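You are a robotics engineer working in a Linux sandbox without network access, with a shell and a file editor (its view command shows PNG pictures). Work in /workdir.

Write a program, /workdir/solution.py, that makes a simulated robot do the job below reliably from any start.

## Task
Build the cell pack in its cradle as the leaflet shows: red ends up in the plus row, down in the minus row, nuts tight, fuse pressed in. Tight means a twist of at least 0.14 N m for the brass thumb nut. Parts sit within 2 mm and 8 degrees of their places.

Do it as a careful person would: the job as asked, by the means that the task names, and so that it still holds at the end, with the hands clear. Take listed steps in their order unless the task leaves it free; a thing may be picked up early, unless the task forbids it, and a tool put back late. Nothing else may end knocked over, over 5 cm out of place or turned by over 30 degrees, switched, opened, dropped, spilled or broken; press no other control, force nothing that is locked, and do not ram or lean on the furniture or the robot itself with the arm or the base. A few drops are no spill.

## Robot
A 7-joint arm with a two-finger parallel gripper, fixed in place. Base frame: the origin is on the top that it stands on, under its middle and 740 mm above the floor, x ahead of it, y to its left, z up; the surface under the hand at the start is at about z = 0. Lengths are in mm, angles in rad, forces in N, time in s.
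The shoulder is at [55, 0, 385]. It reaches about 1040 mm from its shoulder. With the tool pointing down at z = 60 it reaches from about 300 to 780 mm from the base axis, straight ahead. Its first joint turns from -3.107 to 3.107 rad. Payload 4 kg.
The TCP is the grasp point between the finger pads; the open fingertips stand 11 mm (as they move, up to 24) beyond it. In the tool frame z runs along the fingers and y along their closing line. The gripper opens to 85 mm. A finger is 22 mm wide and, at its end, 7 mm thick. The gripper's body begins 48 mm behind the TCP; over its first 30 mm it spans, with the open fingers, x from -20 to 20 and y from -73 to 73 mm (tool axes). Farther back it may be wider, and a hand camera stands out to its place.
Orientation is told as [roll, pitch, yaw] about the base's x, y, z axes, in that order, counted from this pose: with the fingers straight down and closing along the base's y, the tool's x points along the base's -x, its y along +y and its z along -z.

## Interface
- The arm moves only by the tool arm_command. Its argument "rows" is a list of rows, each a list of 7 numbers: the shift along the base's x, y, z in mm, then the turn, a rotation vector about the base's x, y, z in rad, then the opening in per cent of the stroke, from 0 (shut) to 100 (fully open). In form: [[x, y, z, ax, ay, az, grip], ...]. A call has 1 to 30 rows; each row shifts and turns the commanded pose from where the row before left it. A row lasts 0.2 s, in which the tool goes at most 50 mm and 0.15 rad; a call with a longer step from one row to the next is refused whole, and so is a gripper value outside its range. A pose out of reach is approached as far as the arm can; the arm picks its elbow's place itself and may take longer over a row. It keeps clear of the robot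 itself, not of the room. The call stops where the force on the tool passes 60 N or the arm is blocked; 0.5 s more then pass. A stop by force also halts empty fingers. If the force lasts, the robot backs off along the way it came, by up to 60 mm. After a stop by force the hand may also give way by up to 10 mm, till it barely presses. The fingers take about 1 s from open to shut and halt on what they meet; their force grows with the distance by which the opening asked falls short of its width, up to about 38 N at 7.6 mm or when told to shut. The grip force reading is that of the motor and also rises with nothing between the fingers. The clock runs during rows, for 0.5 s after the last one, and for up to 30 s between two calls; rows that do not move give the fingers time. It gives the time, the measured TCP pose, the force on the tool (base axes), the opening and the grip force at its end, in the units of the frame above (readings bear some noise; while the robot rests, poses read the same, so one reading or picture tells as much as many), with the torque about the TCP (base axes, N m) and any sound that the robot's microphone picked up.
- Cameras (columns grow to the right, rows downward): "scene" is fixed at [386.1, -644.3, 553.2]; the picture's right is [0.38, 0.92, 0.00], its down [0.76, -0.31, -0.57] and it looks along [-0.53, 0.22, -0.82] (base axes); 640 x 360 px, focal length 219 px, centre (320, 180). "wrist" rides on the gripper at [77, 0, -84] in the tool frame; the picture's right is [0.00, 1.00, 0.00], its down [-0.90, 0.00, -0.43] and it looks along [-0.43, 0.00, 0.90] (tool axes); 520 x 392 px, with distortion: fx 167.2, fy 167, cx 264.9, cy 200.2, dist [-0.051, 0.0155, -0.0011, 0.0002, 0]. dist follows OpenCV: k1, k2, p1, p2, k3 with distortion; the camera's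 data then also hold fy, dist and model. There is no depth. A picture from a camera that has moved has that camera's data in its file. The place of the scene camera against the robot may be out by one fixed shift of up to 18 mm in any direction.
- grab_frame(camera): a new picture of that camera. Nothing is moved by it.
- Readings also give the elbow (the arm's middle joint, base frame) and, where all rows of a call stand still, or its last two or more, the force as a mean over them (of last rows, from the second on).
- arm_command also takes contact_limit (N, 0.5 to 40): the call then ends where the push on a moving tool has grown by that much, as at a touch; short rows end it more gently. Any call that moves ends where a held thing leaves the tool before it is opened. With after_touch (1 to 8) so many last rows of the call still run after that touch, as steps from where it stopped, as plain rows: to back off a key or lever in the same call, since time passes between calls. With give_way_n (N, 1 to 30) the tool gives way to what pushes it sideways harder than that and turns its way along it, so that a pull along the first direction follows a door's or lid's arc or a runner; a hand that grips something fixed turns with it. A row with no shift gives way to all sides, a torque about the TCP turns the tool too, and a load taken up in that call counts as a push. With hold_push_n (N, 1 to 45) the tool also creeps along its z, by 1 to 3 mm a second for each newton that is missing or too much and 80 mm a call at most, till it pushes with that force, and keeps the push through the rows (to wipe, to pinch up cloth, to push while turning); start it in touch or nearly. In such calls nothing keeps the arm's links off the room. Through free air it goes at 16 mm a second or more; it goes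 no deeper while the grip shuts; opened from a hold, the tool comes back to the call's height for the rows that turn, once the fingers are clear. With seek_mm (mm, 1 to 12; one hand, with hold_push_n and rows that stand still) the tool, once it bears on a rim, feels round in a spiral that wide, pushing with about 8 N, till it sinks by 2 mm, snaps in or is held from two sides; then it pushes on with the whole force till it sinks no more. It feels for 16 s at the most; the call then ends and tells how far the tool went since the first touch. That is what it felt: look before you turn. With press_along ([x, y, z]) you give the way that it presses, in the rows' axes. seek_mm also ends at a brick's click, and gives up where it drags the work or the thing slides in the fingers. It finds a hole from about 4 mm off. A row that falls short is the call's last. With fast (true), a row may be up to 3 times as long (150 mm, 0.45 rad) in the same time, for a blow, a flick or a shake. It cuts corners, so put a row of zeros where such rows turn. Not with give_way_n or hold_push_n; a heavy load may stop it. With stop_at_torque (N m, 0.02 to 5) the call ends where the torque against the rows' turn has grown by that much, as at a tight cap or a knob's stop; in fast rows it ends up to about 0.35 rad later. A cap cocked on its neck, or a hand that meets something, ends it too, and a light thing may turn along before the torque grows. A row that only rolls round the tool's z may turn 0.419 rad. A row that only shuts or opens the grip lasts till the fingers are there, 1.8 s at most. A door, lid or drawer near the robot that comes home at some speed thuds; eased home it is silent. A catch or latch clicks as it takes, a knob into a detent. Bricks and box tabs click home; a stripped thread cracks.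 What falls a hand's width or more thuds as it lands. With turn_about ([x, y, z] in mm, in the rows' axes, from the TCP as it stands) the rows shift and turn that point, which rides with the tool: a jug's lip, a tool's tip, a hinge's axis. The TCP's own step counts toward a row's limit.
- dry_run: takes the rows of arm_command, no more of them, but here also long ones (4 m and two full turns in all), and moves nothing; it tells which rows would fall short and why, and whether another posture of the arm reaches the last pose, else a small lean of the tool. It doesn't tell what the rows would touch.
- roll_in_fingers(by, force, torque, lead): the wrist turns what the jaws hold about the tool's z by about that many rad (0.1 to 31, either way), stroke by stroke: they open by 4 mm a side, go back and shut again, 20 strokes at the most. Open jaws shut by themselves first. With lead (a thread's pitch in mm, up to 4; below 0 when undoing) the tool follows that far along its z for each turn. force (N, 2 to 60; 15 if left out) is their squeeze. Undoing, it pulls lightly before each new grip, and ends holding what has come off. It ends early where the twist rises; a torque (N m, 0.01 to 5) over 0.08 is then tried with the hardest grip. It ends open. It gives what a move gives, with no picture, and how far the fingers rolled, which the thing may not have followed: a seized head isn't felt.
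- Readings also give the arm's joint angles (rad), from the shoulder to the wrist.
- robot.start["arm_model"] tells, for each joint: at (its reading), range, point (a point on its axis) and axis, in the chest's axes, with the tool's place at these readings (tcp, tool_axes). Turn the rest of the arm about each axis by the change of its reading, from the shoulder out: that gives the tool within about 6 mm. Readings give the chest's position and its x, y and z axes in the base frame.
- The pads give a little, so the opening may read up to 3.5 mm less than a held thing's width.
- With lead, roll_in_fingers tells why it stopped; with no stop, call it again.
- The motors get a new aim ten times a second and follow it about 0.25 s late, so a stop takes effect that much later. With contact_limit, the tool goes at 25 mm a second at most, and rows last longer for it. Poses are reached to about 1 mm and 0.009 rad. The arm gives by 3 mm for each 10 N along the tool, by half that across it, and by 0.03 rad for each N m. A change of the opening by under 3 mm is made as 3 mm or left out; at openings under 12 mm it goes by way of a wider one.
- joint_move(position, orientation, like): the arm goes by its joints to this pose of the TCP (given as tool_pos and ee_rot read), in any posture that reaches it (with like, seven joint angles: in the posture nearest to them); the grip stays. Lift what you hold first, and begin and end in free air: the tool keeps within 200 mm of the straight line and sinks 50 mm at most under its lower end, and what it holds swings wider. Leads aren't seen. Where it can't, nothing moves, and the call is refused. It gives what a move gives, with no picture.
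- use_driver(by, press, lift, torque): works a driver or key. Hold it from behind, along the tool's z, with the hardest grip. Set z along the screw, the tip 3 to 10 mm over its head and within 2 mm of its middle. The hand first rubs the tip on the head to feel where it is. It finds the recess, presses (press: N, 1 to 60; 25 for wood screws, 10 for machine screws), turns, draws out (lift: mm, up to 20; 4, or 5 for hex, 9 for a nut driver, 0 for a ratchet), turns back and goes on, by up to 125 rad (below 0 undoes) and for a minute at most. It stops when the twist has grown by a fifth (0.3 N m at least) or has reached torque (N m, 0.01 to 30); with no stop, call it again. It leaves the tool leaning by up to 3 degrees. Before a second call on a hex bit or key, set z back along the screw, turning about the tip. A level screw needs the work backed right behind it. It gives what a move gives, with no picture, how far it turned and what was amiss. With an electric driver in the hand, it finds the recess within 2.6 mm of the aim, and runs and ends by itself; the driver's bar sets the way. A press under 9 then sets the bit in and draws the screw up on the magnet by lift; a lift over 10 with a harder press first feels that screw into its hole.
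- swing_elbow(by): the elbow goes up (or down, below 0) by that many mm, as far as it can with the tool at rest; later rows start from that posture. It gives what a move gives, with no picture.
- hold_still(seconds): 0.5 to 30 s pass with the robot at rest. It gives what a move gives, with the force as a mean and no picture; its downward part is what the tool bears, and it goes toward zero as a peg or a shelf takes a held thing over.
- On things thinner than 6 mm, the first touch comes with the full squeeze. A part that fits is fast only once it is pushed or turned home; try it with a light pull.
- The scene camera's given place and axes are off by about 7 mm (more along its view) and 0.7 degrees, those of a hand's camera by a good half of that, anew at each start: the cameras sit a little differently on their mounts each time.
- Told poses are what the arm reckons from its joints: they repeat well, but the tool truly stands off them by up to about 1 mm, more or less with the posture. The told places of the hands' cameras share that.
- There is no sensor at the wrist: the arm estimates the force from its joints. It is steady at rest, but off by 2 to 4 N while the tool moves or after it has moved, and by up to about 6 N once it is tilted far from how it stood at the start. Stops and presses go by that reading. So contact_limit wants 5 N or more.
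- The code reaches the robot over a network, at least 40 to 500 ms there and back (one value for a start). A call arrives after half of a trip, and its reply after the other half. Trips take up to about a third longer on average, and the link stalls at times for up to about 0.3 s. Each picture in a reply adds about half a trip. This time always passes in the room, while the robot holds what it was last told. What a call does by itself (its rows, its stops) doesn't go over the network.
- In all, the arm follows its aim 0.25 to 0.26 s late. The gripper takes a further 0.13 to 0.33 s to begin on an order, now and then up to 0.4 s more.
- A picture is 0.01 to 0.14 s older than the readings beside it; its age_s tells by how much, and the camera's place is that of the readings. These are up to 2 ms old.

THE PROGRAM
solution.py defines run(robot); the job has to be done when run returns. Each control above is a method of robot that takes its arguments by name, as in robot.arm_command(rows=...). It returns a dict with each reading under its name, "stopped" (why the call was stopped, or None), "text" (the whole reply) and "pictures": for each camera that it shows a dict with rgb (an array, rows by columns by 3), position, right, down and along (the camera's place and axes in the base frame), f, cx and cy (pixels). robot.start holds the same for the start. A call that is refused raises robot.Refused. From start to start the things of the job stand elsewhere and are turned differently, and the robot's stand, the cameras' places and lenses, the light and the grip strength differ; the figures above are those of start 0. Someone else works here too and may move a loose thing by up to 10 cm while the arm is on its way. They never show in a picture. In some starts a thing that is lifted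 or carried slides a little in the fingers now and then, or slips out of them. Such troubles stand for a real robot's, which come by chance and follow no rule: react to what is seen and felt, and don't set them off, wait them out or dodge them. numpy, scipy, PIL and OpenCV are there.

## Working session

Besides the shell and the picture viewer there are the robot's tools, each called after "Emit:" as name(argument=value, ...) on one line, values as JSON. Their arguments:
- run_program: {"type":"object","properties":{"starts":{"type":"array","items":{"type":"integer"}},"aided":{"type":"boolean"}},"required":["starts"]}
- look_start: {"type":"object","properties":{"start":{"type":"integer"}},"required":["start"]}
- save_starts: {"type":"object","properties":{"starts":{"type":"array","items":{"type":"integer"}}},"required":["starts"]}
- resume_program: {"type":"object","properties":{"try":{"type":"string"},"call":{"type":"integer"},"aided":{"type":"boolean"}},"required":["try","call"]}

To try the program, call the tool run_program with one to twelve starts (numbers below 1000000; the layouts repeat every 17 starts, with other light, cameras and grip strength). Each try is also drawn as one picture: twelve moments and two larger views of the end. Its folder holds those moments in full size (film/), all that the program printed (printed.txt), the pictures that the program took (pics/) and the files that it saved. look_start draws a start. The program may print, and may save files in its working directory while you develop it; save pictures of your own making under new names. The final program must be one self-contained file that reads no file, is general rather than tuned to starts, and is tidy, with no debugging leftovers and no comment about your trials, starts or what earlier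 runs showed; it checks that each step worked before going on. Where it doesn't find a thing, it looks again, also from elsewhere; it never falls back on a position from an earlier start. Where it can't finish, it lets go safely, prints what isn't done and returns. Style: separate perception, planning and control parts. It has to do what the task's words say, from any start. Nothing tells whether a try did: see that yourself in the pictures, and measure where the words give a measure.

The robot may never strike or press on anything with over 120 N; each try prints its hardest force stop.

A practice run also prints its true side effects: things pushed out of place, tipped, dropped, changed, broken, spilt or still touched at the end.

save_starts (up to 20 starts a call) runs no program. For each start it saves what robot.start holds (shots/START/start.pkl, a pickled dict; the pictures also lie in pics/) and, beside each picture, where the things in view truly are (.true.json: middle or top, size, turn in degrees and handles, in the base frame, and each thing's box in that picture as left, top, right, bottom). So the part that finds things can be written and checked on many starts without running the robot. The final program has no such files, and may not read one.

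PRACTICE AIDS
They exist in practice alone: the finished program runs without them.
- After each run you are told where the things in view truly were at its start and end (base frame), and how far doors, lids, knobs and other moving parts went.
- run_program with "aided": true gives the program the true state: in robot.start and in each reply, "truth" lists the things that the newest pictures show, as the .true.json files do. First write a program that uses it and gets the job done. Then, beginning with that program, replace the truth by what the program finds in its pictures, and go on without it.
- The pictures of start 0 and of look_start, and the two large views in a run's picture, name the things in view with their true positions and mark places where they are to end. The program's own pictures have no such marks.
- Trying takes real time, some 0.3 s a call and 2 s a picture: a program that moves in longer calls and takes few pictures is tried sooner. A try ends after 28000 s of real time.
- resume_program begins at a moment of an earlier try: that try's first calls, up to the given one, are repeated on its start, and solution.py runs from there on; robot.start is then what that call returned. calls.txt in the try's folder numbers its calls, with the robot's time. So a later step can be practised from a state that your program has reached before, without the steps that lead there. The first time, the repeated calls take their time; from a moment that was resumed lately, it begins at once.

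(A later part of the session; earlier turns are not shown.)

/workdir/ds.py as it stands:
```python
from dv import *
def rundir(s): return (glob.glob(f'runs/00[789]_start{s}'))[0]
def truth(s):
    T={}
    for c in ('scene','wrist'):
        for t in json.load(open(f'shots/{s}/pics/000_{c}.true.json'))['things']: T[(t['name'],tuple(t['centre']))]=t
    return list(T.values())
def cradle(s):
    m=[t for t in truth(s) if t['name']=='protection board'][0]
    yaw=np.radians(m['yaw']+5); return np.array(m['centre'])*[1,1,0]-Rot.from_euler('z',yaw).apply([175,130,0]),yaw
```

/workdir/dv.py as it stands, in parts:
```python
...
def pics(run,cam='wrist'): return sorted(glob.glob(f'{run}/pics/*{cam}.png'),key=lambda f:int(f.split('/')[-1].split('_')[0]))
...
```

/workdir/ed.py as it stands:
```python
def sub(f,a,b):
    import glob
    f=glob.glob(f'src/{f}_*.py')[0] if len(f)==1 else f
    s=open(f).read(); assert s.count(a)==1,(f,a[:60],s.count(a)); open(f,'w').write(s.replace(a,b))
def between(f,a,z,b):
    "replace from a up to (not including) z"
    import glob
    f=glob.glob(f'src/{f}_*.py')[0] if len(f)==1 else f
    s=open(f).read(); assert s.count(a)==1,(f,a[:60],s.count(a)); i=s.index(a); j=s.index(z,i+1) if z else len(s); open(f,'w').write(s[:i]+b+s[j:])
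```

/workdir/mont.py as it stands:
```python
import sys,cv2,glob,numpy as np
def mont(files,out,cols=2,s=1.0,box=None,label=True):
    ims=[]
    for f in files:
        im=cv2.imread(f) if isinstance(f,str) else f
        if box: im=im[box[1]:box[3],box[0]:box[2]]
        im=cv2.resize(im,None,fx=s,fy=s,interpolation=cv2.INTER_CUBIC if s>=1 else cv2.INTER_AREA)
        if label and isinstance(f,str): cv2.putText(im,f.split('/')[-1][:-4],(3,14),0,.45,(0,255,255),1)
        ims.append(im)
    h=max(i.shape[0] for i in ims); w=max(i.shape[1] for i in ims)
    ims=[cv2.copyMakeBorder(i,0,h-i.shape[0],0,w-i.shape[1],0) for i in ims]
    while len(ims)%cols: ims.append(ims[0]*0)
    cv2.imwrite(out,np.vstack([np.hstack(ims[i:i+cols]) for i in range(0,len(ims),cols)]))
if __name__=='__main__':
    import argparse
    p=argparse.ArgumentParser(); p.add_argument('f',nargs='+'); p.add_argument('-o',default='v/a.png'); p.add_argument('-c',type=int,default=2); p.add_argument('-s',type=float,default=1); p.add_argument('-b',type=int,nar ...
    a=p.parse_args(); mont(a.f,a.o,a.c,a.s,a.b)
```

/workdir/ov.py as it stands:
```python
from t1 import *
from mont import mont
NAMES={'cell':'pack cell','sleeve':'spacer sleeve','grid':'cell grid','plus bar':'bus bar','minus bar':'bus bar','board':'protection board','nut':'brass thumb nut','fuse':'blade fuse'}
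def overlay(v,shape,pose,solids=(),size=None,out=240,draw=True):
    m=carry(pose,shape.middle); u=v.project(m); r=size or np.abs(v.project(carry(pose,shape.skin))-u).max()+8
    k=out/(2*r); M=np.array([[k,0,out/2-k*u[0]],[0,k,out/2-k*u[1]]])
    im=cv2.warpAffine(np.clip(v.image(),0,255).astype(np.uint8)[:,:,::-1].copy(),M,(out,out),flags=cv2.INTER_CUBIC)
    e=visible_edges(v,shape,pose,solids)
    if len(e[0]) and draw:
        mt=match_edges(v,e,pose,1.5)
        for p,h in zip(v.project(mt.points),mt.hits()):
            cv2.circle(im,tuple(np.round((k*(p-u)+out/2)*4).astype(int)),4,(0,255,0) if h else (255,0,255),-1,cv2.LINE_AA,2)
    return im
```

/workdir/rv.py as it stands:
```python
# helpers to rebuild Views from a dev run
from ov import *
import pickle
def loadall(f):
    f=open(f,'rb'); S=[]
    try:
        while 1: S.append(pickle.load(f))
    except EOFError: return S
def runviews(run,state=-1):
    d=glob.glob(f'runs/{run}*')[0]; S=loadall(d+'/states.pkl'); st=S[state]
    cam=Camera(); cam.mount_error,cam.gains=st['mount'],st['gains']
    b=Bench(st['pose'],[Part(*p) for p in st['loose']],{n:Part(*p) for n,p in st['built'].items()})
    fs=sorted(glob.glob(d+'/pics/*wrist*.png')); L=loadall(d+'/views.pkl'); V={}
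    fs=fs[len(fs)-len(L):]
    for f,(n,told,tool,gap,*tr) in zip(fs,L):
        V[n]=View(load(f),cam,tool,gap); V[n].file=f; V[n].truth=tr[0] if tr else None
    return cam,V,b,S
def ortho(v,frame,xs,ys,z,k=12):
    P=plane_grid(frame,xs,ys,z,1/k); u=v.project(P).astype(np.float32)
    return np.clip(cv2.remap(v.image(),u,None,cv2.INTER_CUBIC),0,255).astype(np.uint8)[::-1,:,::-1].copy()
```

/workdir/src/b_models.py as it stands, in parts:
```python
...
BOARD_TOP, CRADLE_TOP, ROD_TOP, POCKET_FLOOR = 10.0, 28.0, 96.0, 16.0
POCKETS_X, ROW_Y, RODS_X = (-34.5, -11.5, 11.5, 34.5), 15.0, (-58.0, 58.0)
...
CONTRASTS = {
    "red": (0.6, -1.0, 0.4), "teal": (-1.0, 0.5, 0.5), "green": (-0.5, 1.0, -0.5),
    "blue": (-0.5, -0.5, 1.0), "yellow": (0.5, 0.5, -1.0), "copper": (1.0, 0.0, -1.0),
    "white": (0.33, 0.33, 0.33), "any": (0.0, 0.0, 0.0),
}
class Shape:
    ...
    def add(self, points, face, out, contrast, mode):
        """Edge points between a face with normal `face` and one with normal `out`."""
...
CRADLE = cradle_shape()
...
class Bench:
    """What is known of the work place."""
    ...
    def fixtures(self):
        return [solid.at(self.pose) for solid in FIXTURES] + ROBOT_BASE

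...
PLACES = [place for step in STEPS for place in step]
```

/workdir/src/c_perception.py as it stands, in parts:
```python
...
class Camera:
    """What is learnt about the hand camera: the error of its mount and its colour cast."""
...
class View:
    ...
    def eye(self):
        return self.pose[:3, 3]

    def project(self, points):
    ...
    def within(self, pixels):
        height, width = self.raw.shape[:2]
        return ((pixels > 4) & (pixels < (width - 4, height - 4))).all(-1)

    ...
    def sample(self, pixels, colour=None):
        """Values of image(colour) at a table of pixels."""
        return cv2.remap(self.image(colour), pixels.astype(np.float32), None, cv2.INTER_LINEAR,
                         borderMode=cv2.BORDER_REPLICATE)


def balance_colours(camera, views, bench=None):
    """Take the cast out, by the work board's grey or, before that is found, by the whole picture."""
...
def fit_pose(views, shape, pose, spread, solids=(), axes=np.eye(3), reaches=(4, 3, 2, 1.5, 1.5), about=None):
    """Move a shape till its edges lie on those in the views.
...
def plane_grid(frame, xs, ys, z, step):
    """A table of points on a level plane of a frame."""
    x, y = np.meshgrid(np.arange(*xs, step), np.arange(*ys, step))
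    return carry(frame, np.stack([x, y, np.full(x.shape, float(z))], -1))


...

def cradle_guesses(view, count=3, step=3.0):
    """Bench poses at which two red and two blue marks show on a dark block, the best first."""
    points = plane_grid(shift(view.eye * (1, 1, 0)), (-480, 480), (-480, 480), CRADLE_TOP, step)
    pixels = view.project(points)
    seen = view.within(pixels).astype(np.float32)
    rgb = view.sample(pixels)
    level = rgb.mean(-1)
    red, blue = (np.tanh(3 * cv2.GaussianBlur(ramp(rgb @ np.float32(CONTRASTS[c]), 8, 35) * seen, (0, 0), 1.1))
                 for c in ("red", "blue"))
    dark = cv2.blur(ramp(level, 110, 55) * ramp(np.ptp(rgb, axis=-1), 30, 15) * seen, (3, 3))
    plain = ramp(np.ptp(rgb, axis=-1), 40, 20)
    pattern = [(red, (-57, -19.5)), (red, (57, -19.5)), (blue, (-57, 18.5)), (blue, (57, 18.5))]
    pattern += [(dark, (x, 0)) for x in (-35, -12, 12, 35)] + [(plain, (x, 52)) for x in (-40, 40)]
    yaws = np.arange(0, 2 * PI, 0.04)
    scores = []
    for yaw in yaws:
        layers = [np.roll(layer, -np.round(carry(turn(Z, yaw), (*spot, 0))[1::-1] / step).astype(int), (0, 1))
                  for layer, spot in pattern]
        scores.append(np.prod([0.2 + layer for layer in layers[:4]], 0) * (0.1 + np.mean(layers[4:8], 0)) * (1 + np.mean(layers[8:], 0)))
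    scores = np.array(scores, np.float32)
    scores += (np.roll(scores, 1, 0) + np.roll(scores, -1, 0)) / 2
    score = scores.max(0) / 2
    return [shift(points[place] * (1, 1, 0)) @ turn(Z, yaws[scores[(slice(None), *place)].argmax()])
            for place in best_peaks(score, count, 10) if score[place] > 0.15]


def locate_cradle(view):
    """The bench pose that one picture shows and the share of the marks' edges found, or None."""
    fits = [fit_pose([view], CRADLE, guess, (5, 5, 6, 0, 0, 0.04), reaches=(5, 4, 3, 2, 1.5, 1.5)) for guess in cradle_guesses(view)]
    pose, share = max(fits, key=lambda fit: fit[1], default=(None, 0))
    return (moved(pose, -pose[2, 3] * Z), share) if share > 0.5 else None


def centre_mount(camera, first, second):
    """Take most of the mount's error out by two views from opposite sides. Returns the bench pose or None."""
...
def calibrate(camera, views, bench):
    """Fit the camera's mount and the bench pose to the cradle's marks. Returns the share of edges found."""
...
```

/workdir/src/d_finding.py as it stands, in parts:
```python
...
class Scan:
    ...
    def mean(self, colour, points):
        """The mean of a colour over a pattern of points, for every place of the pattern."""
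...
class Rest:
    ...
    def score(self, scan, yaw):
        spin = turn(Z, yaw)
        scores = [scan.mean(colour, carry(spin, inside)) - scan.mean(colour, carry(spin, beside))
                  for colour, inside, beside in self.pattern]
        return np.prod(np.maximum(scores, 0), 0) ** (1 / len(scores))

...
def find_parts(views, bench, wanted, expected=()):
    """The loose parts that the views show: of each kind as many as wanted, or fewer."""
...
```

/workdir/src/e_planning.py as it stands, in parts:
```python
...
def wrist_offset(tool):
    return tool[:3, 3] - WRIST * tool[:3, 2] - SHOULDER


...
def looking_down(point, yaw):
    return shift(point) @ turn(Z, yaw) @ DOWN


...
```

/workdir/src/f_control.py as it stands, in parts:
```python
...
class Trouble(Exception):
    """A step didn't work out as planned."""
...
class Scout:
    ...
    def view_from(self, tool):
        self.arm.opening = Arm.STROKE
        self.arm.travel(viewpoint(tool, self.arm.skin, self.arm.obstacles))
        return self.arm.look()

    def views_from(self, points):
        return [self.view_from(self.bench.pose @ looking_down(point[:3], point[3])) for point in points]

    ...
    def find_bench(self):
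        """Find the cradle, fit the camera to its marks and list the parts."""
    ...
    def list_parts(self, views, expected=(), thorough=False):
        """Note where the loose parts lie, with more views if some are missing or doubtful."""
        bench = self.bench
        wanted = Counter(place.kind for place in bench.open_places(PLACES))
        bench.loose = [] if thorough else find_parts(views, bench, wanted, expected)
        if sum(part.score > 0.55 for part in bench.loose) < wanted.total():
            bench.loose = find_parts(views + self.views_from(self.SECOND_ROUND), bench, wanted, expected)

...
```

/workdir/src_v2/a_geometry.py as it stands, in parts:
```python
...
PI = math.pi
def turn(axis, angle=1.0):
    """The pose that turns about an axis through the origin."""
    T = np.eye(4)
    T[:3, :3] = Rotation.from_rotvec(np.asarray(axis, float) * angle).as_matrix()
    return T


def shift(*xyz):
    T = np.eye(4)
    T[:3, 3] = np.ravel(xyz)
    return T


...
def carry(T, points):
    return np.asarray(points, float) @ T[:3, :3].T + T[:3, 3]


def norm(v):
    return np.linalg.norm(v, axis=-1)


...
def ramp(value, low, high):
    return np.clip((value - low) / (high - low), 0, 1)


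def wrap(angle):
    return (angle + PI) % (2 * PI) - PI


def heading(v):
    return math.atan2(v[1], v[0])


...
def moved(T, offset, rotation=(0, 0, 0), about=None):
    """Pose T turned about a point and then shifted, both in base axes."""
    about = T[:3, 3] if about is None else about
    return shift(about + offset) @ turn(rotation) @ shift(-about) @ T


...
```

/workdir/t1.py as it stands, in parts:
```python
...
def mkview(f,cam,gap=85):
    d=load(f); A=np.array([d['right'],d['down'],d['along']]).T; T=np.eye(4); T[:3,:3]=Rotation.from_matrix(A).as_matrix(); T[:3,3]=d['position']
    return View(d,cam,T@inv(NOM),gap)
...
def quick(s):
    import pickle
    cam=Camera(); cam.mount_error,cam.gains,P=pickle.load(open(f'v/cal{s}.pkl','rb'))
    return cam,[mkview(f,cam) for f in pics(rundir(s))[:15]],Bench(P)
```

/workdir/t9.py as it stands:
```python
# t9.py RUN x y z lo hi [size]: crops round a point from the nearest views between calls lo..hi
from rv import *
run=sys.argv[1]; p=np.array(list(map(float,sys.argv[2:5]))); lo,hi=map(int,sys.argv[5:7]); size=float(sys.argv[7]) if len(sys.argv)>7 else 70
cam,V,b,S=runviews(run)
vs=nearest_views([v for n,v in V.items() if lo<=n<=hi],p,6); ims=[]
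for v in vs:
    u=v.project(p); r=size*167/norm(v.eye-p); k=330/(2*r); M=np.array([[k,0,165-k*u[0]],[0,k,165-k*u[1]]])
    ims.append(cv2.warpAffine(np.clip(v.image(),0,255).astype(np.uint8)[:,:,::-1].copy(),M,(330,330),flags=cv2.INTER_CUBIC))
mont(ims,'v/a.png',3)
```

```bash
cd /workdir && grep -v "^$" runs/021_start46/log.txt | sed -n '/PLAN minus bar/,$p' | cut -c1-200 | head -70; python t9.py 021_start46 336 304 18 440 480 80; python t10.py 021_start46 440 480 "minus bar" 1
```

```text
PLAN minus bar [240.3 426.8 17.5] cost 2.09 tilt 0.00 0.00 twist -0.53 -0.70 #300
hover score 0.70 [0.1 0.3 -0.0][0 -0 -5]
shut [-0.3 -0.2 -0.6][-1 2 -4]  F[1.2 0.3 1.0] Tz 0.02 gap 11.5 t 644.3 #304 
  SOUND thud #305
TROUBLE the minus bar slipped out of the fingers [365.0 296.4 143.7] row 12: the held thing left the tool; the commanded pose is now the measured one F[-1.6 0.8 -0.9] Tz 0.01 gap 0.0 t 647.4 #305 {'he
LIST #322 t 672.3 bo[555 385 22]91 fu[474 295 13]88 nu[576 321 15]87 nu[528 301 15]87 mi[335 308 16]71
inspect score 0.72 [-0.1 0.1 1.1][-85 9 -0]
PLAN STAGE minus bar [335.0 308.1 16.0] cost 8.75 tilt 0.14 1.03 twist 0.45 -0.46 #328
hover score 0.80 [0.2 -0.2 -0.0][0 -0 7]
shut [-0.1 0.4 -0.2][1 2 -1]  F[-0.8 -0.5 0.3] Tz 0.04 gap 12.0 t 702.6 #332 
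TROUBLE a pose is out of reach [-128.4 518.2 330.5]  F[-2.0 0.9 -1.3] Tz -0.35 gap 12.0 t 714.0 #335 {'out of reach, approached as far as the arm can': "row 1 (row 1: the arm would meet the robot's bo
slide 0.48 -> 0.67 drop -2.0
hand share 0.48 [-0.5 0.6 -0.0][0 -0 18] seat [0.7 0.3] #338
set down [0.5 0.2 -0.9][-0 3 -4]  F[-0.5 -0.4 3.0] Tz 0.2 gap 12.0 t 729.2 #341 
LIST #360 t 756.3 bo[555 385 22]91 nu[576 321 15]89 nu[528 301 15]88 fu[475 294 13]88 mi[335 310 16]72
inspect score 0.73 [-0.3 0.0 1.1][-63 27 1]
PLAN STAGE minus bar [335.0 309.7 16.0] cost 9.07 tilt 0.44 0.73 twist 0.32 -0.33 #366
hover score 0.81 [0.1 -0.1 -0.0][-0 -0 10]
TROUBLE the fingers didn't get the minus bar [336.2 328.9 40.7]  F[-0.4 1.1 5.6] Tz 0.22 gap 0.0 t 787.5 #370 
LIST #405 t 845.4 bo[555 385 22]92 nu[528 301 15]91 nu[576 321 15]90 fu[474 295 13]86 mi[335 309 16]71
inspect score 0.74 [-0.1 0.1 0.5][-58 15 2]
PLAN STAGE minus bar [334.6 308.6 16.0] cost 10.79 tilt 0.14 1.31 twist 1.54 0.24 #411
hover score 0.78 [-0.1 -0.1 -0.0][-0 -0 15]
shut [0.1 0.1 -0.1][1 -2 1]  F[-0.2 0.3 0.3] Tz 0.14 gap 12.0 t 878.1 #415 
TROUBLE a move was refused (row 1 steps farther than a row can; nothing moved) [-1.0 782.7 351.2]  F[0.1 0.4 0.0] Tz -0.09 gap 12.0 t 886.2 #417 {'out of reach, approached as far as the arm can': 'row
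slide 0.58 -> 0.58 drop -0.1
hand share 0.58 [-0.1 0.7 -0.0][-2 -0 6] seat [0.9 0.4] #420
set down [1.2 0.1 -0.5][-1 -1 -2]  F[1.2 2.1 4.6] Tz -0.03 gap 12.0 t 901.5 #423 
LIST #443 t 931.3 bo[555 385 23]91 nu[576 321 15]88 nu[528 301 15]88 fu[474 295 13]83 mi[336 309 16]71
inspect score 0.74 [0.1 -0.1 0.5][-52 23 -2]
PLAN STAGE minus bar [335.8 308.7 16.0] cost 11.64 tilt 0.28 0.89 twist -2.77 0.33 #449
hover score 0.79 [-0.3 0.2 -0.0][-0 0 10]
shut [0.5 0.6 0.5][0 -0 2]  F[0.5 0.3 0.2] Tz 0.02 gap 10.7 t 969.7 #454 
TROUBLE the minus bar slipped out of the fingers [336.4 322.5 125.2] row 5: the held thing left the tool; the commanded pose is now the measured one F[0.1 -0.3 -2.0] Tz -0.14 gap 0.0 t 971.2 #455 
LIST #473 t 999.9 bo[555 385 22]91 nu[528 301 15]89 nu[576 321 15]89 fu[474 294 13]87 mi[337 305 18]70
inspect score 0.82 [-0.1 -0.3 -0.4][-17 5 -1]
TROUBLE no minus bar is seen where the fingers can get at it [336.6 304.7 127.4]  F[0.0 0.7 -0.5] Tz -0.01 gap 85.3 t 1014.4 #479 
LIST #513 t 1070.6 bo[555 385 22]92 nu[576 321 15]91 nu[528 301 15]90 fu[475 295 13]87 mi[337 304 18]72
inspect score 0.81 [0.1 0.1 -0.3][-23 1 -3]
TROUBLE no minus bar is seen where the fingers can get at it [336.7 304.4 127.2]  F[0.6 0.5 0.0] Tz -0.08 gap 85.3 t 1085.9 #519 
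LIST #536 t 1111.8 bo[555 385 22]91 nu[528 301 15]89 nu[576 321 15]89 fu[474 295 13]88 mi[337 304 18]67
inspect score 0.82 [-0.0 -0.1 0.1][-28 7 -5]
TROUBLE no minus bar is seen where the fingers can get at it [336.3 304.6 126.8]  F[0.7 0.6 0.2] Tz 0.02 gap 85.3 t 1126.2 #542 
LIST #560 t 1153.0 bo[555 385 22]91 nu[528 301 15]88 nu[576 321 15]88 fu[474 295 13]85 mi[336 304 18]69
inspect score 0.81 [0.1 -0.1 -0.1][-16 7 -1]
TROUBLE no minus bar is seen where the fingers can get at it [336.2 305.2 127.7]  F[1.4 1.4 -1.8] Tz 0.02 gap 85.3 t 1167.5 #566 
17 views 4s
nut [575.9 321.   15. ] 0.91 z [-0.  0.  1.]
board [555.  384.9  21.9] 0.90 z [0. 0. 1.]
nut [528.  300.9  15. ] 0.90 z [-0.  0.  1.]
fuse [474.2 294.7  12.6] 0.88 z [0.93 0.36 0.  ]
minus bar [335.9 308.9  16. ] 0.64 z [0.05 1.   0.  ]
  cand [335.9 308.9  17.6] 0.64 z [ 0.05  1.   -0.06]
  cand [336.3 306.2  20.8] 0.53 z [0.04 0.13 0.99]
  cand [560.4 407.7  12.9] 0.35 z [ 0.85 -0.53 -0.07]
  cand [580.3 402.3  13.2] 0.34 z [ 0.97  0.16 -0.18]
  cand [529.3 406.4  13.3] 0.34 z [ 0.97  0.12 -0.19]
  cand [323.  279.2  24.9] 0.34 z [0.03 0.05 1.  ]
plan minus bar None 8.8 w 11.6 4.0 z [-0.01 -0.14 -0.99] [ 0.61  0.61 -0.51] to [ 78. 413.  16.] [0.28 0.28 0.92] 6s
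  (np.float64(15.0), 'hit', (380.0, 256.0, 17.0), 0) 58
  (11.6, 'ok') 40
  (np.float64(15.0), 'hit', (322.0, 256.0, 62.0), 0) 26
  (11.6, 'self/hover') 20
  (11.6, 'hit', (380.0, 256.0, 76.0), 0) 8
  (11.6, 'hit', (345.0, 241.0, 76.0), 0) 8
  (11.6, 'hit', (345.0, 271.0, 53.0), 0) 8
   (np.float64(0.8), [0.0, -0.0, -1.0], [1.0, -0.05, 0.0], [336.0, 317.0, 36.0])
   (np.float64(1.1), [-0.01, -0.14, -0.99], [1.0, -0.05, 0.0], [336.0, 319.0, 37.0])
   (np.float64(1.5), [0.0, -0.0, -1.0], [1.0, -0.05, 0.0], [336.0, 317.0, 36.0])
   (np.float64(1.5), [0.01, 0.14, -0.99], [-1.0, 0.05, -0.0], [336.0, 315.0, 37.0])
  (np.float64(21.3), 'hit', (380.0, 256.0, 19.0), 0) 145
  (np.float64(29.8), 'hit', (380.0, 256.0, 19.0), 0) 132
  (np.float64(15.0), 'hit', (380.0, 256.0, 17.0), 0) 58
  (np.float64(59.2), 'hit', (380.0, 256.0, 19.0), 0) 54
  (np.float64(59.2), 'self/hover') 48
  (np.float64(29.8), 'strain') 36
  (np.float64(59.2), 'strain') 30
  (np.float64(15.0), 'hit', (322.0, 256.0, 62.0), 0) 26
  (np.float64(21.3), 'strain') 16
  (np.float64(59.2), 'ok') 16
  (np.float64(59.2), 'hit', (322.0, 256.0, 62.0), 0) 12
  (np.float64(59.2), 'hit', (380.0, 256.0, 76.0), 0) 8
   (np.float64(4.3), [0.14, -0.4, -0.91], [0.94, 0.34, 0.0], [321.0, 306.0, 37.0])
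   (np.float64(4.9), [0.09, -0.26, -0.96], [0.94, 0.34, 0.0], [322.0, 303.0, 40.0])
   (np.float64(5.1), [0.14, -0.4, -0.91], [0.94, 0.34, 0.0], [321.0, 306.0, 37.0])
   (np.float64(5.3), [0.14, -0.4, -0.91], [0.94, 0.34, 0.0], [322.0, 305.0, 41.0])
```

View /workdir/v/a.png

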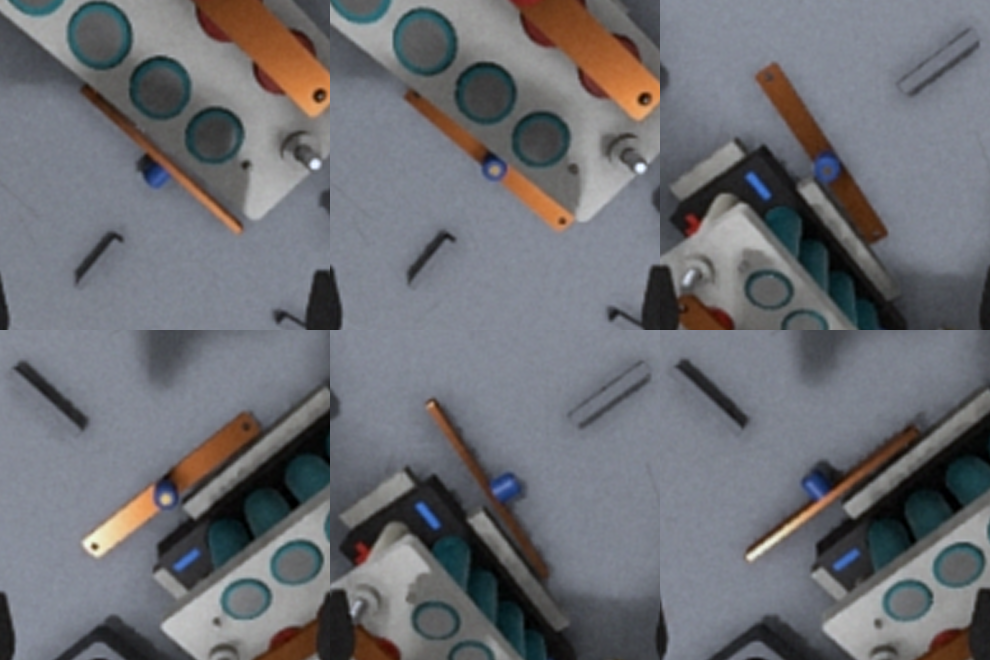

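```bash
cd /workdir && cat > t13.py <<'E'
import glob,cv2,numpy as np,sys
def sig(f):
    I=cv2.imread(f).astype(np.float32).mean(-1)
    def g(s):
        J=cv2.GaussianBlur(I,(0,0),s); return np.hypot(cv2.Sobel(J,-1,1,0),cv2.Sobel(J,-1,0,1))
    a,b=g(0.5),g(2.0); m=(b>np.percentile(b,98))&(a>=cv2.dilate(a,np.ones((3,3)))*0.9)
    r=np.median(a[m]/b[m]); s2=(4-0.25*r*r)/(r*r-1)
    n=np.median(np.abs(I-cv2.GaussianBlur(I,(0,0),1.5)))
    return np.sqrt(max(s2,0)),n,I.mean()
R={}
for d in sorted(glob.glob('runs/0*_start*'))+sorted(glob.glob('shots/*')):
    fs=sorted(glob.glob(d+'/pics/*wrist.png'))
    s=int(d.split('start')[-1].split('/')[-1])
    if fs and s not in R: R[s]=np.mean([sig(f) for f in fs[:3]],0)
for s,v in sorted(R.items(),key=lambda kv:kv[1][0]): print(s,v.round(2),end=' | ')
E
python t13.py; ls shots; cat todd.py
```

```text
45 [ 0.66  0.91 93.69] | 15 [ 0.66  1.22 93.94] | 5 [  0.68   0.89 104.49] | 25 [  0.72   1.31 103.67] | 31 [  0.74   2.16 126.87] | 7 [ 0.74  0.96 82.17] | 40 [  0.75   0.98 122.72] | 33 [  0.76   1.2  109.22] | 37 [ 0.76  1.01 91.78] | 2 [  0.76   1.39 106.15] | 19 [ 0.77  1.18 92.54] | 10 [ 0.77  0.99 90.77] | 0 [  0.77   1.21 107.31] | 4 [  0.77   1.7  106.57] | 46 [ 0.8  1.6 99. ] | 3 [  0.8    0.97 120.48] | 41 [  0.82   1.76 121.36] | 1 [ 0.84  1.73 89.45] | 9 [  0.85   1.73 127.13] | 34 [ 0.85  0.84 91.15] | 12 [ 0.86  0.87 93.74] | 43 [  0.86   1.24 130.61] | 14 [  0.87   1.1  116.05] | 27 [  0.89   1.48 104.14] | 11 [  0.9    1.4  108.27] | 30 [  0.9    1.98 110.75] | 8 [  0.94   1.29 104.34] | 16 [  0.95   0.99 107.67] | 13 [ 1.02  0.92 89.43] | 6 [ 1.02  1.13 91.47] | 38 [ 1.09  1.32 97.17] | 35 [  1.21   0.88 103.21] | 0
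1
10
11
12
13
14
15
16
2
3
4
5
6
7
8
9
from ov import *
import pickle
from multiprocessing import Pool
def desc(tr):
    if not tr: return 'NONE'
    a=np.degrees([angle_between(tr.grip.tool[:3,2],-Z),angle_between(tr.release[:3,2],-Z)])
    return '%s%.0f(%d/%d)%s'%('go' if tr.place.name else 'clear' if tr.grip.hold.slack>9 else 'stop',tr.cost,*a.round(),'' if tr.place.name else '>%d'%np.degrees(angle_between(tr.target[:3,2],Z)))
CASES=[('plus bar',UPSIDE_DOWN),('plus bar',ON_SIDE),('nut',ON_SIDE),('fuse',UPRIGHT),('fuse',UPSIDE_DOWN),('fuse',turn(Y,PI/2)),('fuse',ON_SIDE),('cell',ON_SIDE),('sleeve',ON_SIDE),('cell',UPSIDE_DOWN)]
def one(c):
    kind,tilt=c; out=[]; rng=np.random.default_rng(1); t=time.time()
    for n in range(4):
        b=Bench([shift(380,255,0),shift(255,-430,0)@turn(Z,-PI/2)][n%2])
        for pl in PLACES:
            if pl.kind==kind: break
            b.built[pl.name]=Part(pl.kind,pl.targets(b)[0])
        while 1:
            xy=rng.uniform((-300,-130),(300,180)); s=carry(b.pose,(*xy,0)); s[2]=b.floor(s[None])[0]
            p=Part(kind,shift(s)@turn(Z,rng.uniform(0,7))@laid(kind,tilt))
            if clearance(p.skin+.5*Z,b.solids())>0.3: break
        b.loose=[p]; step=[s for s in STEPS if s[0].kind==kind][0]
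        out.append(desc(Planner(b).next_transfer([p],step)))
    return '%s %s: %s %.0fs'%(kind,tilt[:3,2].round().tolist(),' '.join(out),time.time()-t)
if __name__=='__main__':
    with Pool(2) as P:
        for r in P.imap(one,CASES): print(r,flush=True)
```

```bash
cd /workdir && nproc && cp -r src src_v3 && cat > t11.py <<'E'
from t1 import *
import t1
src=open('src/c_perception.py').read(); i=src.index('def cradle_guesses'); j=src.index('def locate_cradle')
exec(src[i:j].replace('cradle_guesses','cg').replace("return [shift(points","return [(score[place],shift(points").replace(".argmax()])\n",".argmax()]))\n"))
seen=set()
for d in sorted(glob.glob('runs/0*_start*'))[::-1]:
  s=int(d.split('start')[-1]); fs=sorted(glob.glob(d+'/pics/*wrist.png'))
  if s in seen or len(fs)<5: continue
  v=mkview(fs[1],Camera())
  if abs(v.tool[2,3]-330)>40: continue
  seen.add(s); c,yaw=cradle(s%17); out=[]
  for blur in (0,1.0):
    cam=Camera(); v=mkview(fs[1],cam)
    if blur: v.raw=cv2.GaussianBlur(v.raw,(0,0),blur)
    balance_colours(cam,[v]); o=[]
    for sc,g in cg(v):
        p,sh=fit_pose([v], CRADLE, g, (5, 5, 6, 0, 0, 0.04), reaches=(5, 4, 3, 2, 1.5, 1.5))
        ok=norm(p[:2,3]-c[:2])<15 and abs(wrap(heading(p[:3,0])-yaw))<.2
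        o.append('%s%.2f/%.2f'%('*' if ok else ' ',sc,sh)+('(%.0f,%.2f)'%(norm(p[:2,3]-c[:2]),wrap(heading(p[:3,0])-yaw)) if ok else ''))
    out.append(' '.join(o))
  print(s,' || '.join(out))
E
python t11.py
```

```text
2
46 *4.27/0.83(6,0.00)  1.10/0.47  0.31/0.44 || *4.22/0.56(6,0.00)  1.00/0.30  0.25/0.30
45 *4.21/0.99(4,0.00)  0.43/0.58  0.31/0.15 || *4.19/0.64(4,0.00)  0.42/0.25  0.29/0.07
43 *4.10/0.73(5,-0.01)  0.92/0.21  0.31/0.36 || *3.98/0.43(3,-0.00)  0.77/0.19  0.30/0.22
41 *4.24/0.70(7,0.01)  0.61/0.23  0.35/0.40 || *4.14/0.40(6,0.01)  0.60/0.21  0.33/0.22
40 *4.13/0.77(3,-0.00)  0.48/0.21  0.23/0.10 || *3.84/0.39(3,0.01)  0.45/0.18  0.23/0.08
38 *4.31/0.36(2,-0.00)  0.38/0.29  0.35/0.27 || *4.19/0.26(2,-0.01)  0.34/0.15  0.33/0.26
37 *4.20/0.75(3,0.00)  0.32/0.33  0.28/0.04 || *3.97/0.57(4,0.00)  0.31/0.22  0.27/0.01
35 *4.35/0.40(6,0.01)  0.25/0.11  0.21/0.24 || *4.30/0.35(6,0.02)  0.21/0.19  0.20/0.03
34 *4.41/0.61(2,-0.00)  0.46/0.26  0.37/0.22 || *4.39/0.28(2,0.01)  0.46/0.12  0.35/0.17
33 *4.20/0.93(2,-0.01)  0.32/0.25  0.32/0.18 || *4.18/0.61(2,-0.01)  0.30/0.26  0.28/0.08
31  0.17/0.24 || 
30 *4.19/0.67(8,-0.00)  1.71/0.19  0.48/0.27 || *4.06/0.40(9,-0.00)  1.60/0.26  0.46/0.14
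27 *4.25/0.67(5,-0.00)  0.43/0.45  0.28/0.32 || *4.16/0.46(6,-0.00)  0.32/0.37  0.28/0.21
25 *4.11/0.78(8,-0.00)  0.89/0.27  0.43/0.23 || *3.93/0.40(9,-0.00)  0.74/0.14  0.41/0.09
19 *4.02/0.89(6,0.00)  0.45/0.43  0.38/0.35 || *3.89/0.54(5,0.00)  0.42/0.23  0.36/0.23
3 *4.04/0.75(5,-0.00)  0.55/0.24  0.31/0.33 || *3.77/0.48(4,-0.00)  0.32/0.12  0.30/0.22
15 *4.20/0.94(5,-0.00)  0.33/0.56  0.32/0.29 || *4.15/0.62(4,0.00)  0.31/0.29  0.29/0.19
0 *4.33/0.85(3,0.01)  0.40/0.18  0.31/0.18 || *4.35/0.57(3,0.00)  0.34/0.21  0.30/0.14
5 *4.21/0.88(5,-0.00)  0.35/0.16  0.25/0.55 || *4.15/0.64(4,-0.01)  0.24/0.28  0.21/0.15
16 *4.04/0.76(7,-0.01)  0.56/0.35  0.51/0.16 || *3.91/0.41(6,-0.00)  0.51/0.28  0.49/0.09
13 *4.09/0.61(2,-0.00)  0.38/0.26  0.32/0.19 || *3.97/0.40(3,-0.00)  0.37/0.15  0.31/0.19
9 *3.07/0.65(3,-0.00)  0.31/0.36  0.27/0.22 || *2.91/0.41(3,0.00)  0.29/0.23  0.23/0.16
7 *4.31/0.92(13,-0.01)  0.52/0.44  0.47/0.19 || *4.30/0.49(12,0.00)  0.50/0.30  0.43/0.14
6 *4.33/0.70(8,-0.00)  0.32/0.32  0.30/0.37 || *4.31/0.36(8,-0.01)  0.31/0.16  0.29/0.20
4 *4.27/0.82(6,-0.00)  0.51/0.43  0.29/0.12 || *4.25/0.46(7,-0.00)  0.43/0.29  0.27/0.20
14 *0.46/0.53(1,-0.01)  0.22/0.38  0.18/0.27 || *0.37/0.37(1,-0.01)  0.21/0.15
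12 *4.30/0.76(6,0.01)  1.04/0.39  0.41/0.28 || *4.27/0.48(6,0.01)  1.01/0.28  0.32/0.23
11 *4.15/0.72(9,0.00)  0.32/0.09  0.31/0.38 || *4.05/0.45(9,0.01)  0.31/0.22  0.25/0.05
10 *4.31/0.86(5,-0.00)  0.59/0.46  0.37/0.14 || *4.28/0.48(6,0.00)  0.44/0.35  0.33/0.19
1 *4.37/0.60(8,-0.00)  0.75/0.12  0.40/0.23 || *4.36/0.25(8,0.00)  0.72/0.09  0.37/0.18
8 *4.11/0.51(5,0.00)  0.50/0.17  0.46/0.23 || *3.87/0.30(5,-0.01)  0.46/0.19  0.42/0.11
2 *4.11/0.91(3,0.00)  0.52/0.47  0.38/0.39 || *4.05/0.52(3,0.00)  0.48/0.26  0.35/0.17
```

```bash
cd /workdir && cat t3.py ds.py && cat > p.py <<'E'
from ed import *
between('c','def cradle_guesses','def centre_mount','''def cradle_guess(view, step=3.0):
    """The bench pose at which two red and two blue marks show best on a dark block, and how well (0 to 1)."""
    points = plane_grid(shift(view.eye * (1, 1, 0)), (-480, 480), (-480, 480), CRADLE_TOP, step)
    pixels = view.project(points)
    seen = view.within(pixels).astype(np.float32)
    rgb = view.sample(pixels)
    red, blue = (np.tanh(3 * cv2.GaussianBlur(ramp(rgb @ np.float32(CONTRASTS[c]), 8, 35) * seen, (0, 0), 1.1))
                 for c in ("red", "blue"))
    dark = cv2.blur(ramp(rgb.mean(-1), 110, 55) * ramp(np.ptp(rgb, axis=-1), 30, 15) * seen, (3, 3))
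    plain = ramp(np.ptp(rgb, axis=-1), 40, 20)

    def score(yaw):
        def under(layer, x, y):
            return np.roll(layer, -np.round(carry(turn(Z, yaw), (x, y, 0))[1::-1] / step).astype(int), (0, 1))
        marks = np.prod([(0.2 + under(red, x, -19.5)) * (0.2 + under(blue, x, 18.5)) / 1.44 for x in (-57, 57)], 0)
        block = np.mean([under(dark, x, 0) for x in POCKETS_X], 0)
        board = np.mean([under(plain, x, 52) for x in (-40, 40)], 0)
        return marks * (0.1 + block) * (1 + board) / 2.2
    yaws = np.arange(0, 2 * PI, 0.04)
    scores = np.array([score(yaw) for yaw in yaws], np.float32)
    scores = (np.roll(scores, 1, 0) + 2 * scores + np.roll(scores, -1, 0)) / 4
    best, row, column = np.unravel_index(scores.argmax(), scores.shape)
    return shift(points[row, column] * (1, 1, 0)) @ turn(Z, yaws[best]), scores.max()


def locate_cradle(view, least=0.4):
    """The bench pose that one picture shows, or None."""
    guess, score = cradle_guess(view)
    if score < least:
        return None
    pose, _ = fit_pose([view], CRADLE, guess, (5, 5, 6, 0, 0, 0.04), reaches=(5, 4, 3, 2, 1.5, 1.5))
    return moved(pose, -pose[2, 3] * Z)


''')
between('c','def centre_mount','def calibrate','''def centre_mount(camera, first, second, bench):
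    """Take most of the mount's error out by two views of the cradle from opposite sides."""
    poses = [locate_cradle(view, 0.05) for view in (first, second)]
    if all(pose is not None and norm((pose - bench.pose)[:3, 3]) < 25 for pose in poses):
        miss = (poses[1] - poses[0])[:3, 3] / 2
        camera.mount_error = camera.mount_error @ shift(miss @ first.pose[:3, :3])
        bench.pose = moved(poses[0], miss)


''')
between('f','    def find_bench','    def list_parts','''    def find_bench(self):
        """Find the cradle, fit the camera to its marks and list the parts."""
        ahead = 0.6 * heading(wrist_offset(self.arm.pose))
        for yaw, azimuth in itertools.product((PI, 2.0), (ahead, 0.7, -1.1, 0.0, 1.5, -1.9)):
            view = self.view_from(turn(Z, azimuth) @ looking_down((440, 0, 330), yaw))
            balance_colours(self.arm.camera, [view])
            pose = locate_cradle(view)
            if pose is not None:
                pose = locate_cradle(self.view_from(pose @ looking_down((0, 0, 200), -PI / 2)), 0.1)
            views = pose is not None and self.calibration_views(pose)
            if views:
                self.list_parts(views)
                return self.bench
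        raise Trouble("the cradle is nowhere to be seen")

    def calibration_views(self, pose):
        """Views of a bench that lies about at a pose; None unless the camera could be fitted to them."""
        camera, self.bench = self.arm.camera, Bench(pose)
        self.arm.obstacles = self.bench.fixtures()
        views = self.views_from([(55, 0, 135, -PI / 2), (-55, 0, 135, -PI / 2), *self.FIRST_ROUND,
                                 (-55, 0, 135, PI / 2), (55, 0, 135, PI / 2)])
        balance_colours(camera, views, self.bench)
        centre_mount(camera, views[0], views[-2], self.bench)
        if calibrate(camera, views, self.bench) > 0.45:
            return views
        camera.mount_error = np.eye(4)
        return None

''')
E
python p.py && cat > t14.py <<'E'
# blur study on the 17 survey sets: t14.py TOTAL_SIGMA SHARPEN
from t1 import *
from ov import NAMES
from multiprocessing import Pool
SIG={15:.66,5:.68,7:.74,2:.76,10:.77,0:.77,4:.77,3:.8,1:.84,9:.85,12:.86,14:.87,11:.9,8:.94,16:.95,13:1.02,6:1.02}
def one(a):
    s,tot,k=a
    cam=Camera(); vs=[mkview(f,cam) for f in pics(rundir(s))[:15]]; rng=np.random.default_rng(0)
    e=math.sqrt(max(tot**2-SIG[s]**2,0))
    for v in vs:
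        if e>.2: v.raw=np.clip(cv2.GaussianBlur(v.raw.astype(np.float32),(0,0),e)+rng.normal(0,2,v.raw.shape),0,255).round().astype(np.uint8)
        if k: I=v.raw.astype(np.float32); v.raw=np.clip(I+k*(cv2.GaussianBlur(I,(0,0),0.7)-cv2.GaussianBlur(I,(0,0),1.6)),0,255).round().astype(np.uint8)
    c,yaw=cradle(s); balance_colours(cam,[vs[2]]); g=[cradle_guess(vs[i])[1] for i in (2,3,13)]
    b=Bench(locate_cradle(vs[2],0.1)); balance_colours(cam,vs[2:],b); centre_mount(cam,vs[3],vs[13],b); sh=calibrate(cam,vs[2:],b)
    ref=quick(s); dm=(cam.mount_error-ref[0].mount_error)[:3,3]
    parts=find_parts(vs[3:],b,Counter(p.kind for p in PLACES)); T=truth(s); E={}
    for p in parts:
        ts=[t for t in T if p.kind.split()[-1] in t['name'].split()[-1]]
        d=min(norm(np.array(t['centre'])-p.middle) for t in ts) if ts else 0
        E.setdefault(p.kind.split()[-1],[]).append((p.score,d))
    return s,np.round(g,2),sh,dm,len(parts),E
if __name__=='__main__':
    tot,k=map(float,sys.argv[1:3]); A={}; D=[]
    with Pool(2) as P:
        for s,g,sh,dm,n,E in P.imap(one,[(s,tot,k) for s in range(17)]):
            bad=[(q,round(float(a),2),round(float(d),1)) for q in E for a,d in E[q] if d>4]
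            if n<17 or bad or sh<.7 or min(g)<.5: print(s,g,'cal %.2f'%sh,dm.round(1),n,bad)
            D.append([sh,*dm])
            for q in E: A.setdefault(q,[]).extend(E[q])
    print('cal mean',np.mean(D,0).round(2),'sd',np.std(D,0).round(2))
    print(' '.join('%s %.2f/%.2f d%.1f'%(q,np.min(np.array(v)[:,0]),np.median(np.array(v)[:,0]),np.median(np.array(v)[:,1])) for q,v in A.items()))
E
time python t14.py 0 0; python t14.py 1.35 0
```

```text
from ov import *
import pickle
from multiprocessing import Pool
def one(s):
    cam,vs,b=quick(s); t=time.time(); W=Counter(p.kind for p in PLACES); found=[]
    globals()['note']=lambda *a,**k:None
    parts=find_parts(vs[2:],b,W); old=[Part(*p) for p in pickle.load(open(f'v/parts{s}.pkl','rb'))]
    out=[]
    for k in W:
        out.append(k[:2]+':'+','.join('%d%s'%(p.score*100,'' if min(norm(p.middle-q.middle) for q in old if q.kind==k)<2.5 else '?') for p in parts if p.kind==k)+('!!' if sum(p.kind==k for p in parts)<W[k] else ''))
    return '%d %s %.0fs'%(s,' '.join(out),time.time()-t)
if __name__=='__main__':
    cv2.setNumThreads(1)
    with Pool(2) as P:
        for r in P.imap(one,list(map(int,sys.argv[1:])) or range(17)): print(r)
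from dv import *
def rundir(s): return (glob.glob(f'runs/00[789]_start{s}'))[0]
def truth(s):
    T={}
    for c in ('scene','wrist'):
        for t in json.load(open(f'shots/{s}/pics/000_{c}.true.json'))['things']: T[(t['name'],tuple(t['centre']))]=t
    return list(T.values())
def cradle(s):
    m=[t for t in truth(s) if t['name']=='protection board'][0]
    yaw=np.radians(m['yaw']+5); return np.array(m['centre'])*[1,1,0]-Rot.from_euler('z',yaw).apply([175,130,0]),yaw
5 [0.93 0.63 0.49] cal 0.98 [ 0. -0.  0.] 17 []
cal mean [0.96 0.   0.   0.  ] sd [0.02 0.   0.   0.  ]
board 0.91/0.92 d1.1 nut 0.70/0.88 d0.7 grid 0.90/0.94 d0.8 cell 0.65/0.86 d0.9 fuse 0.73/0.89 d0.0 sleeve 0.61/0.83 d0.7 bar 0.62/0.75 d0.9
1 [0.93 0.66 0.58] cal 0.73 [-0.3  0.2 -0. ] 17 [('bar', 0.69, 8.9)]
3 [0.92 0.46 0.56] cal 0.74 [0.1 0.  0. ] 17 []
16 [0.93 0.8  0.84] cal 0.75 [ 0.3 -0.  -0. ] 17 [('sleeve', 0.52, 243.0)]
cal mean [0.75 0.01 0.04 0.07] sd [0.02 0.19 0.33 0.16]
grid 0.88/0.93 d0.9 fuse 0.68/0.84 d0.0 board 0.82/0.83 d1.1 cell 0.67/0.77 d0.9 nut 0.65/0.76 d0.8 sleeve 0.52/0.73 d0.6 bar 0.59/0.72 d0.9
real	2m40.580s
user	5m2.456s
sys	0m8.789s
```

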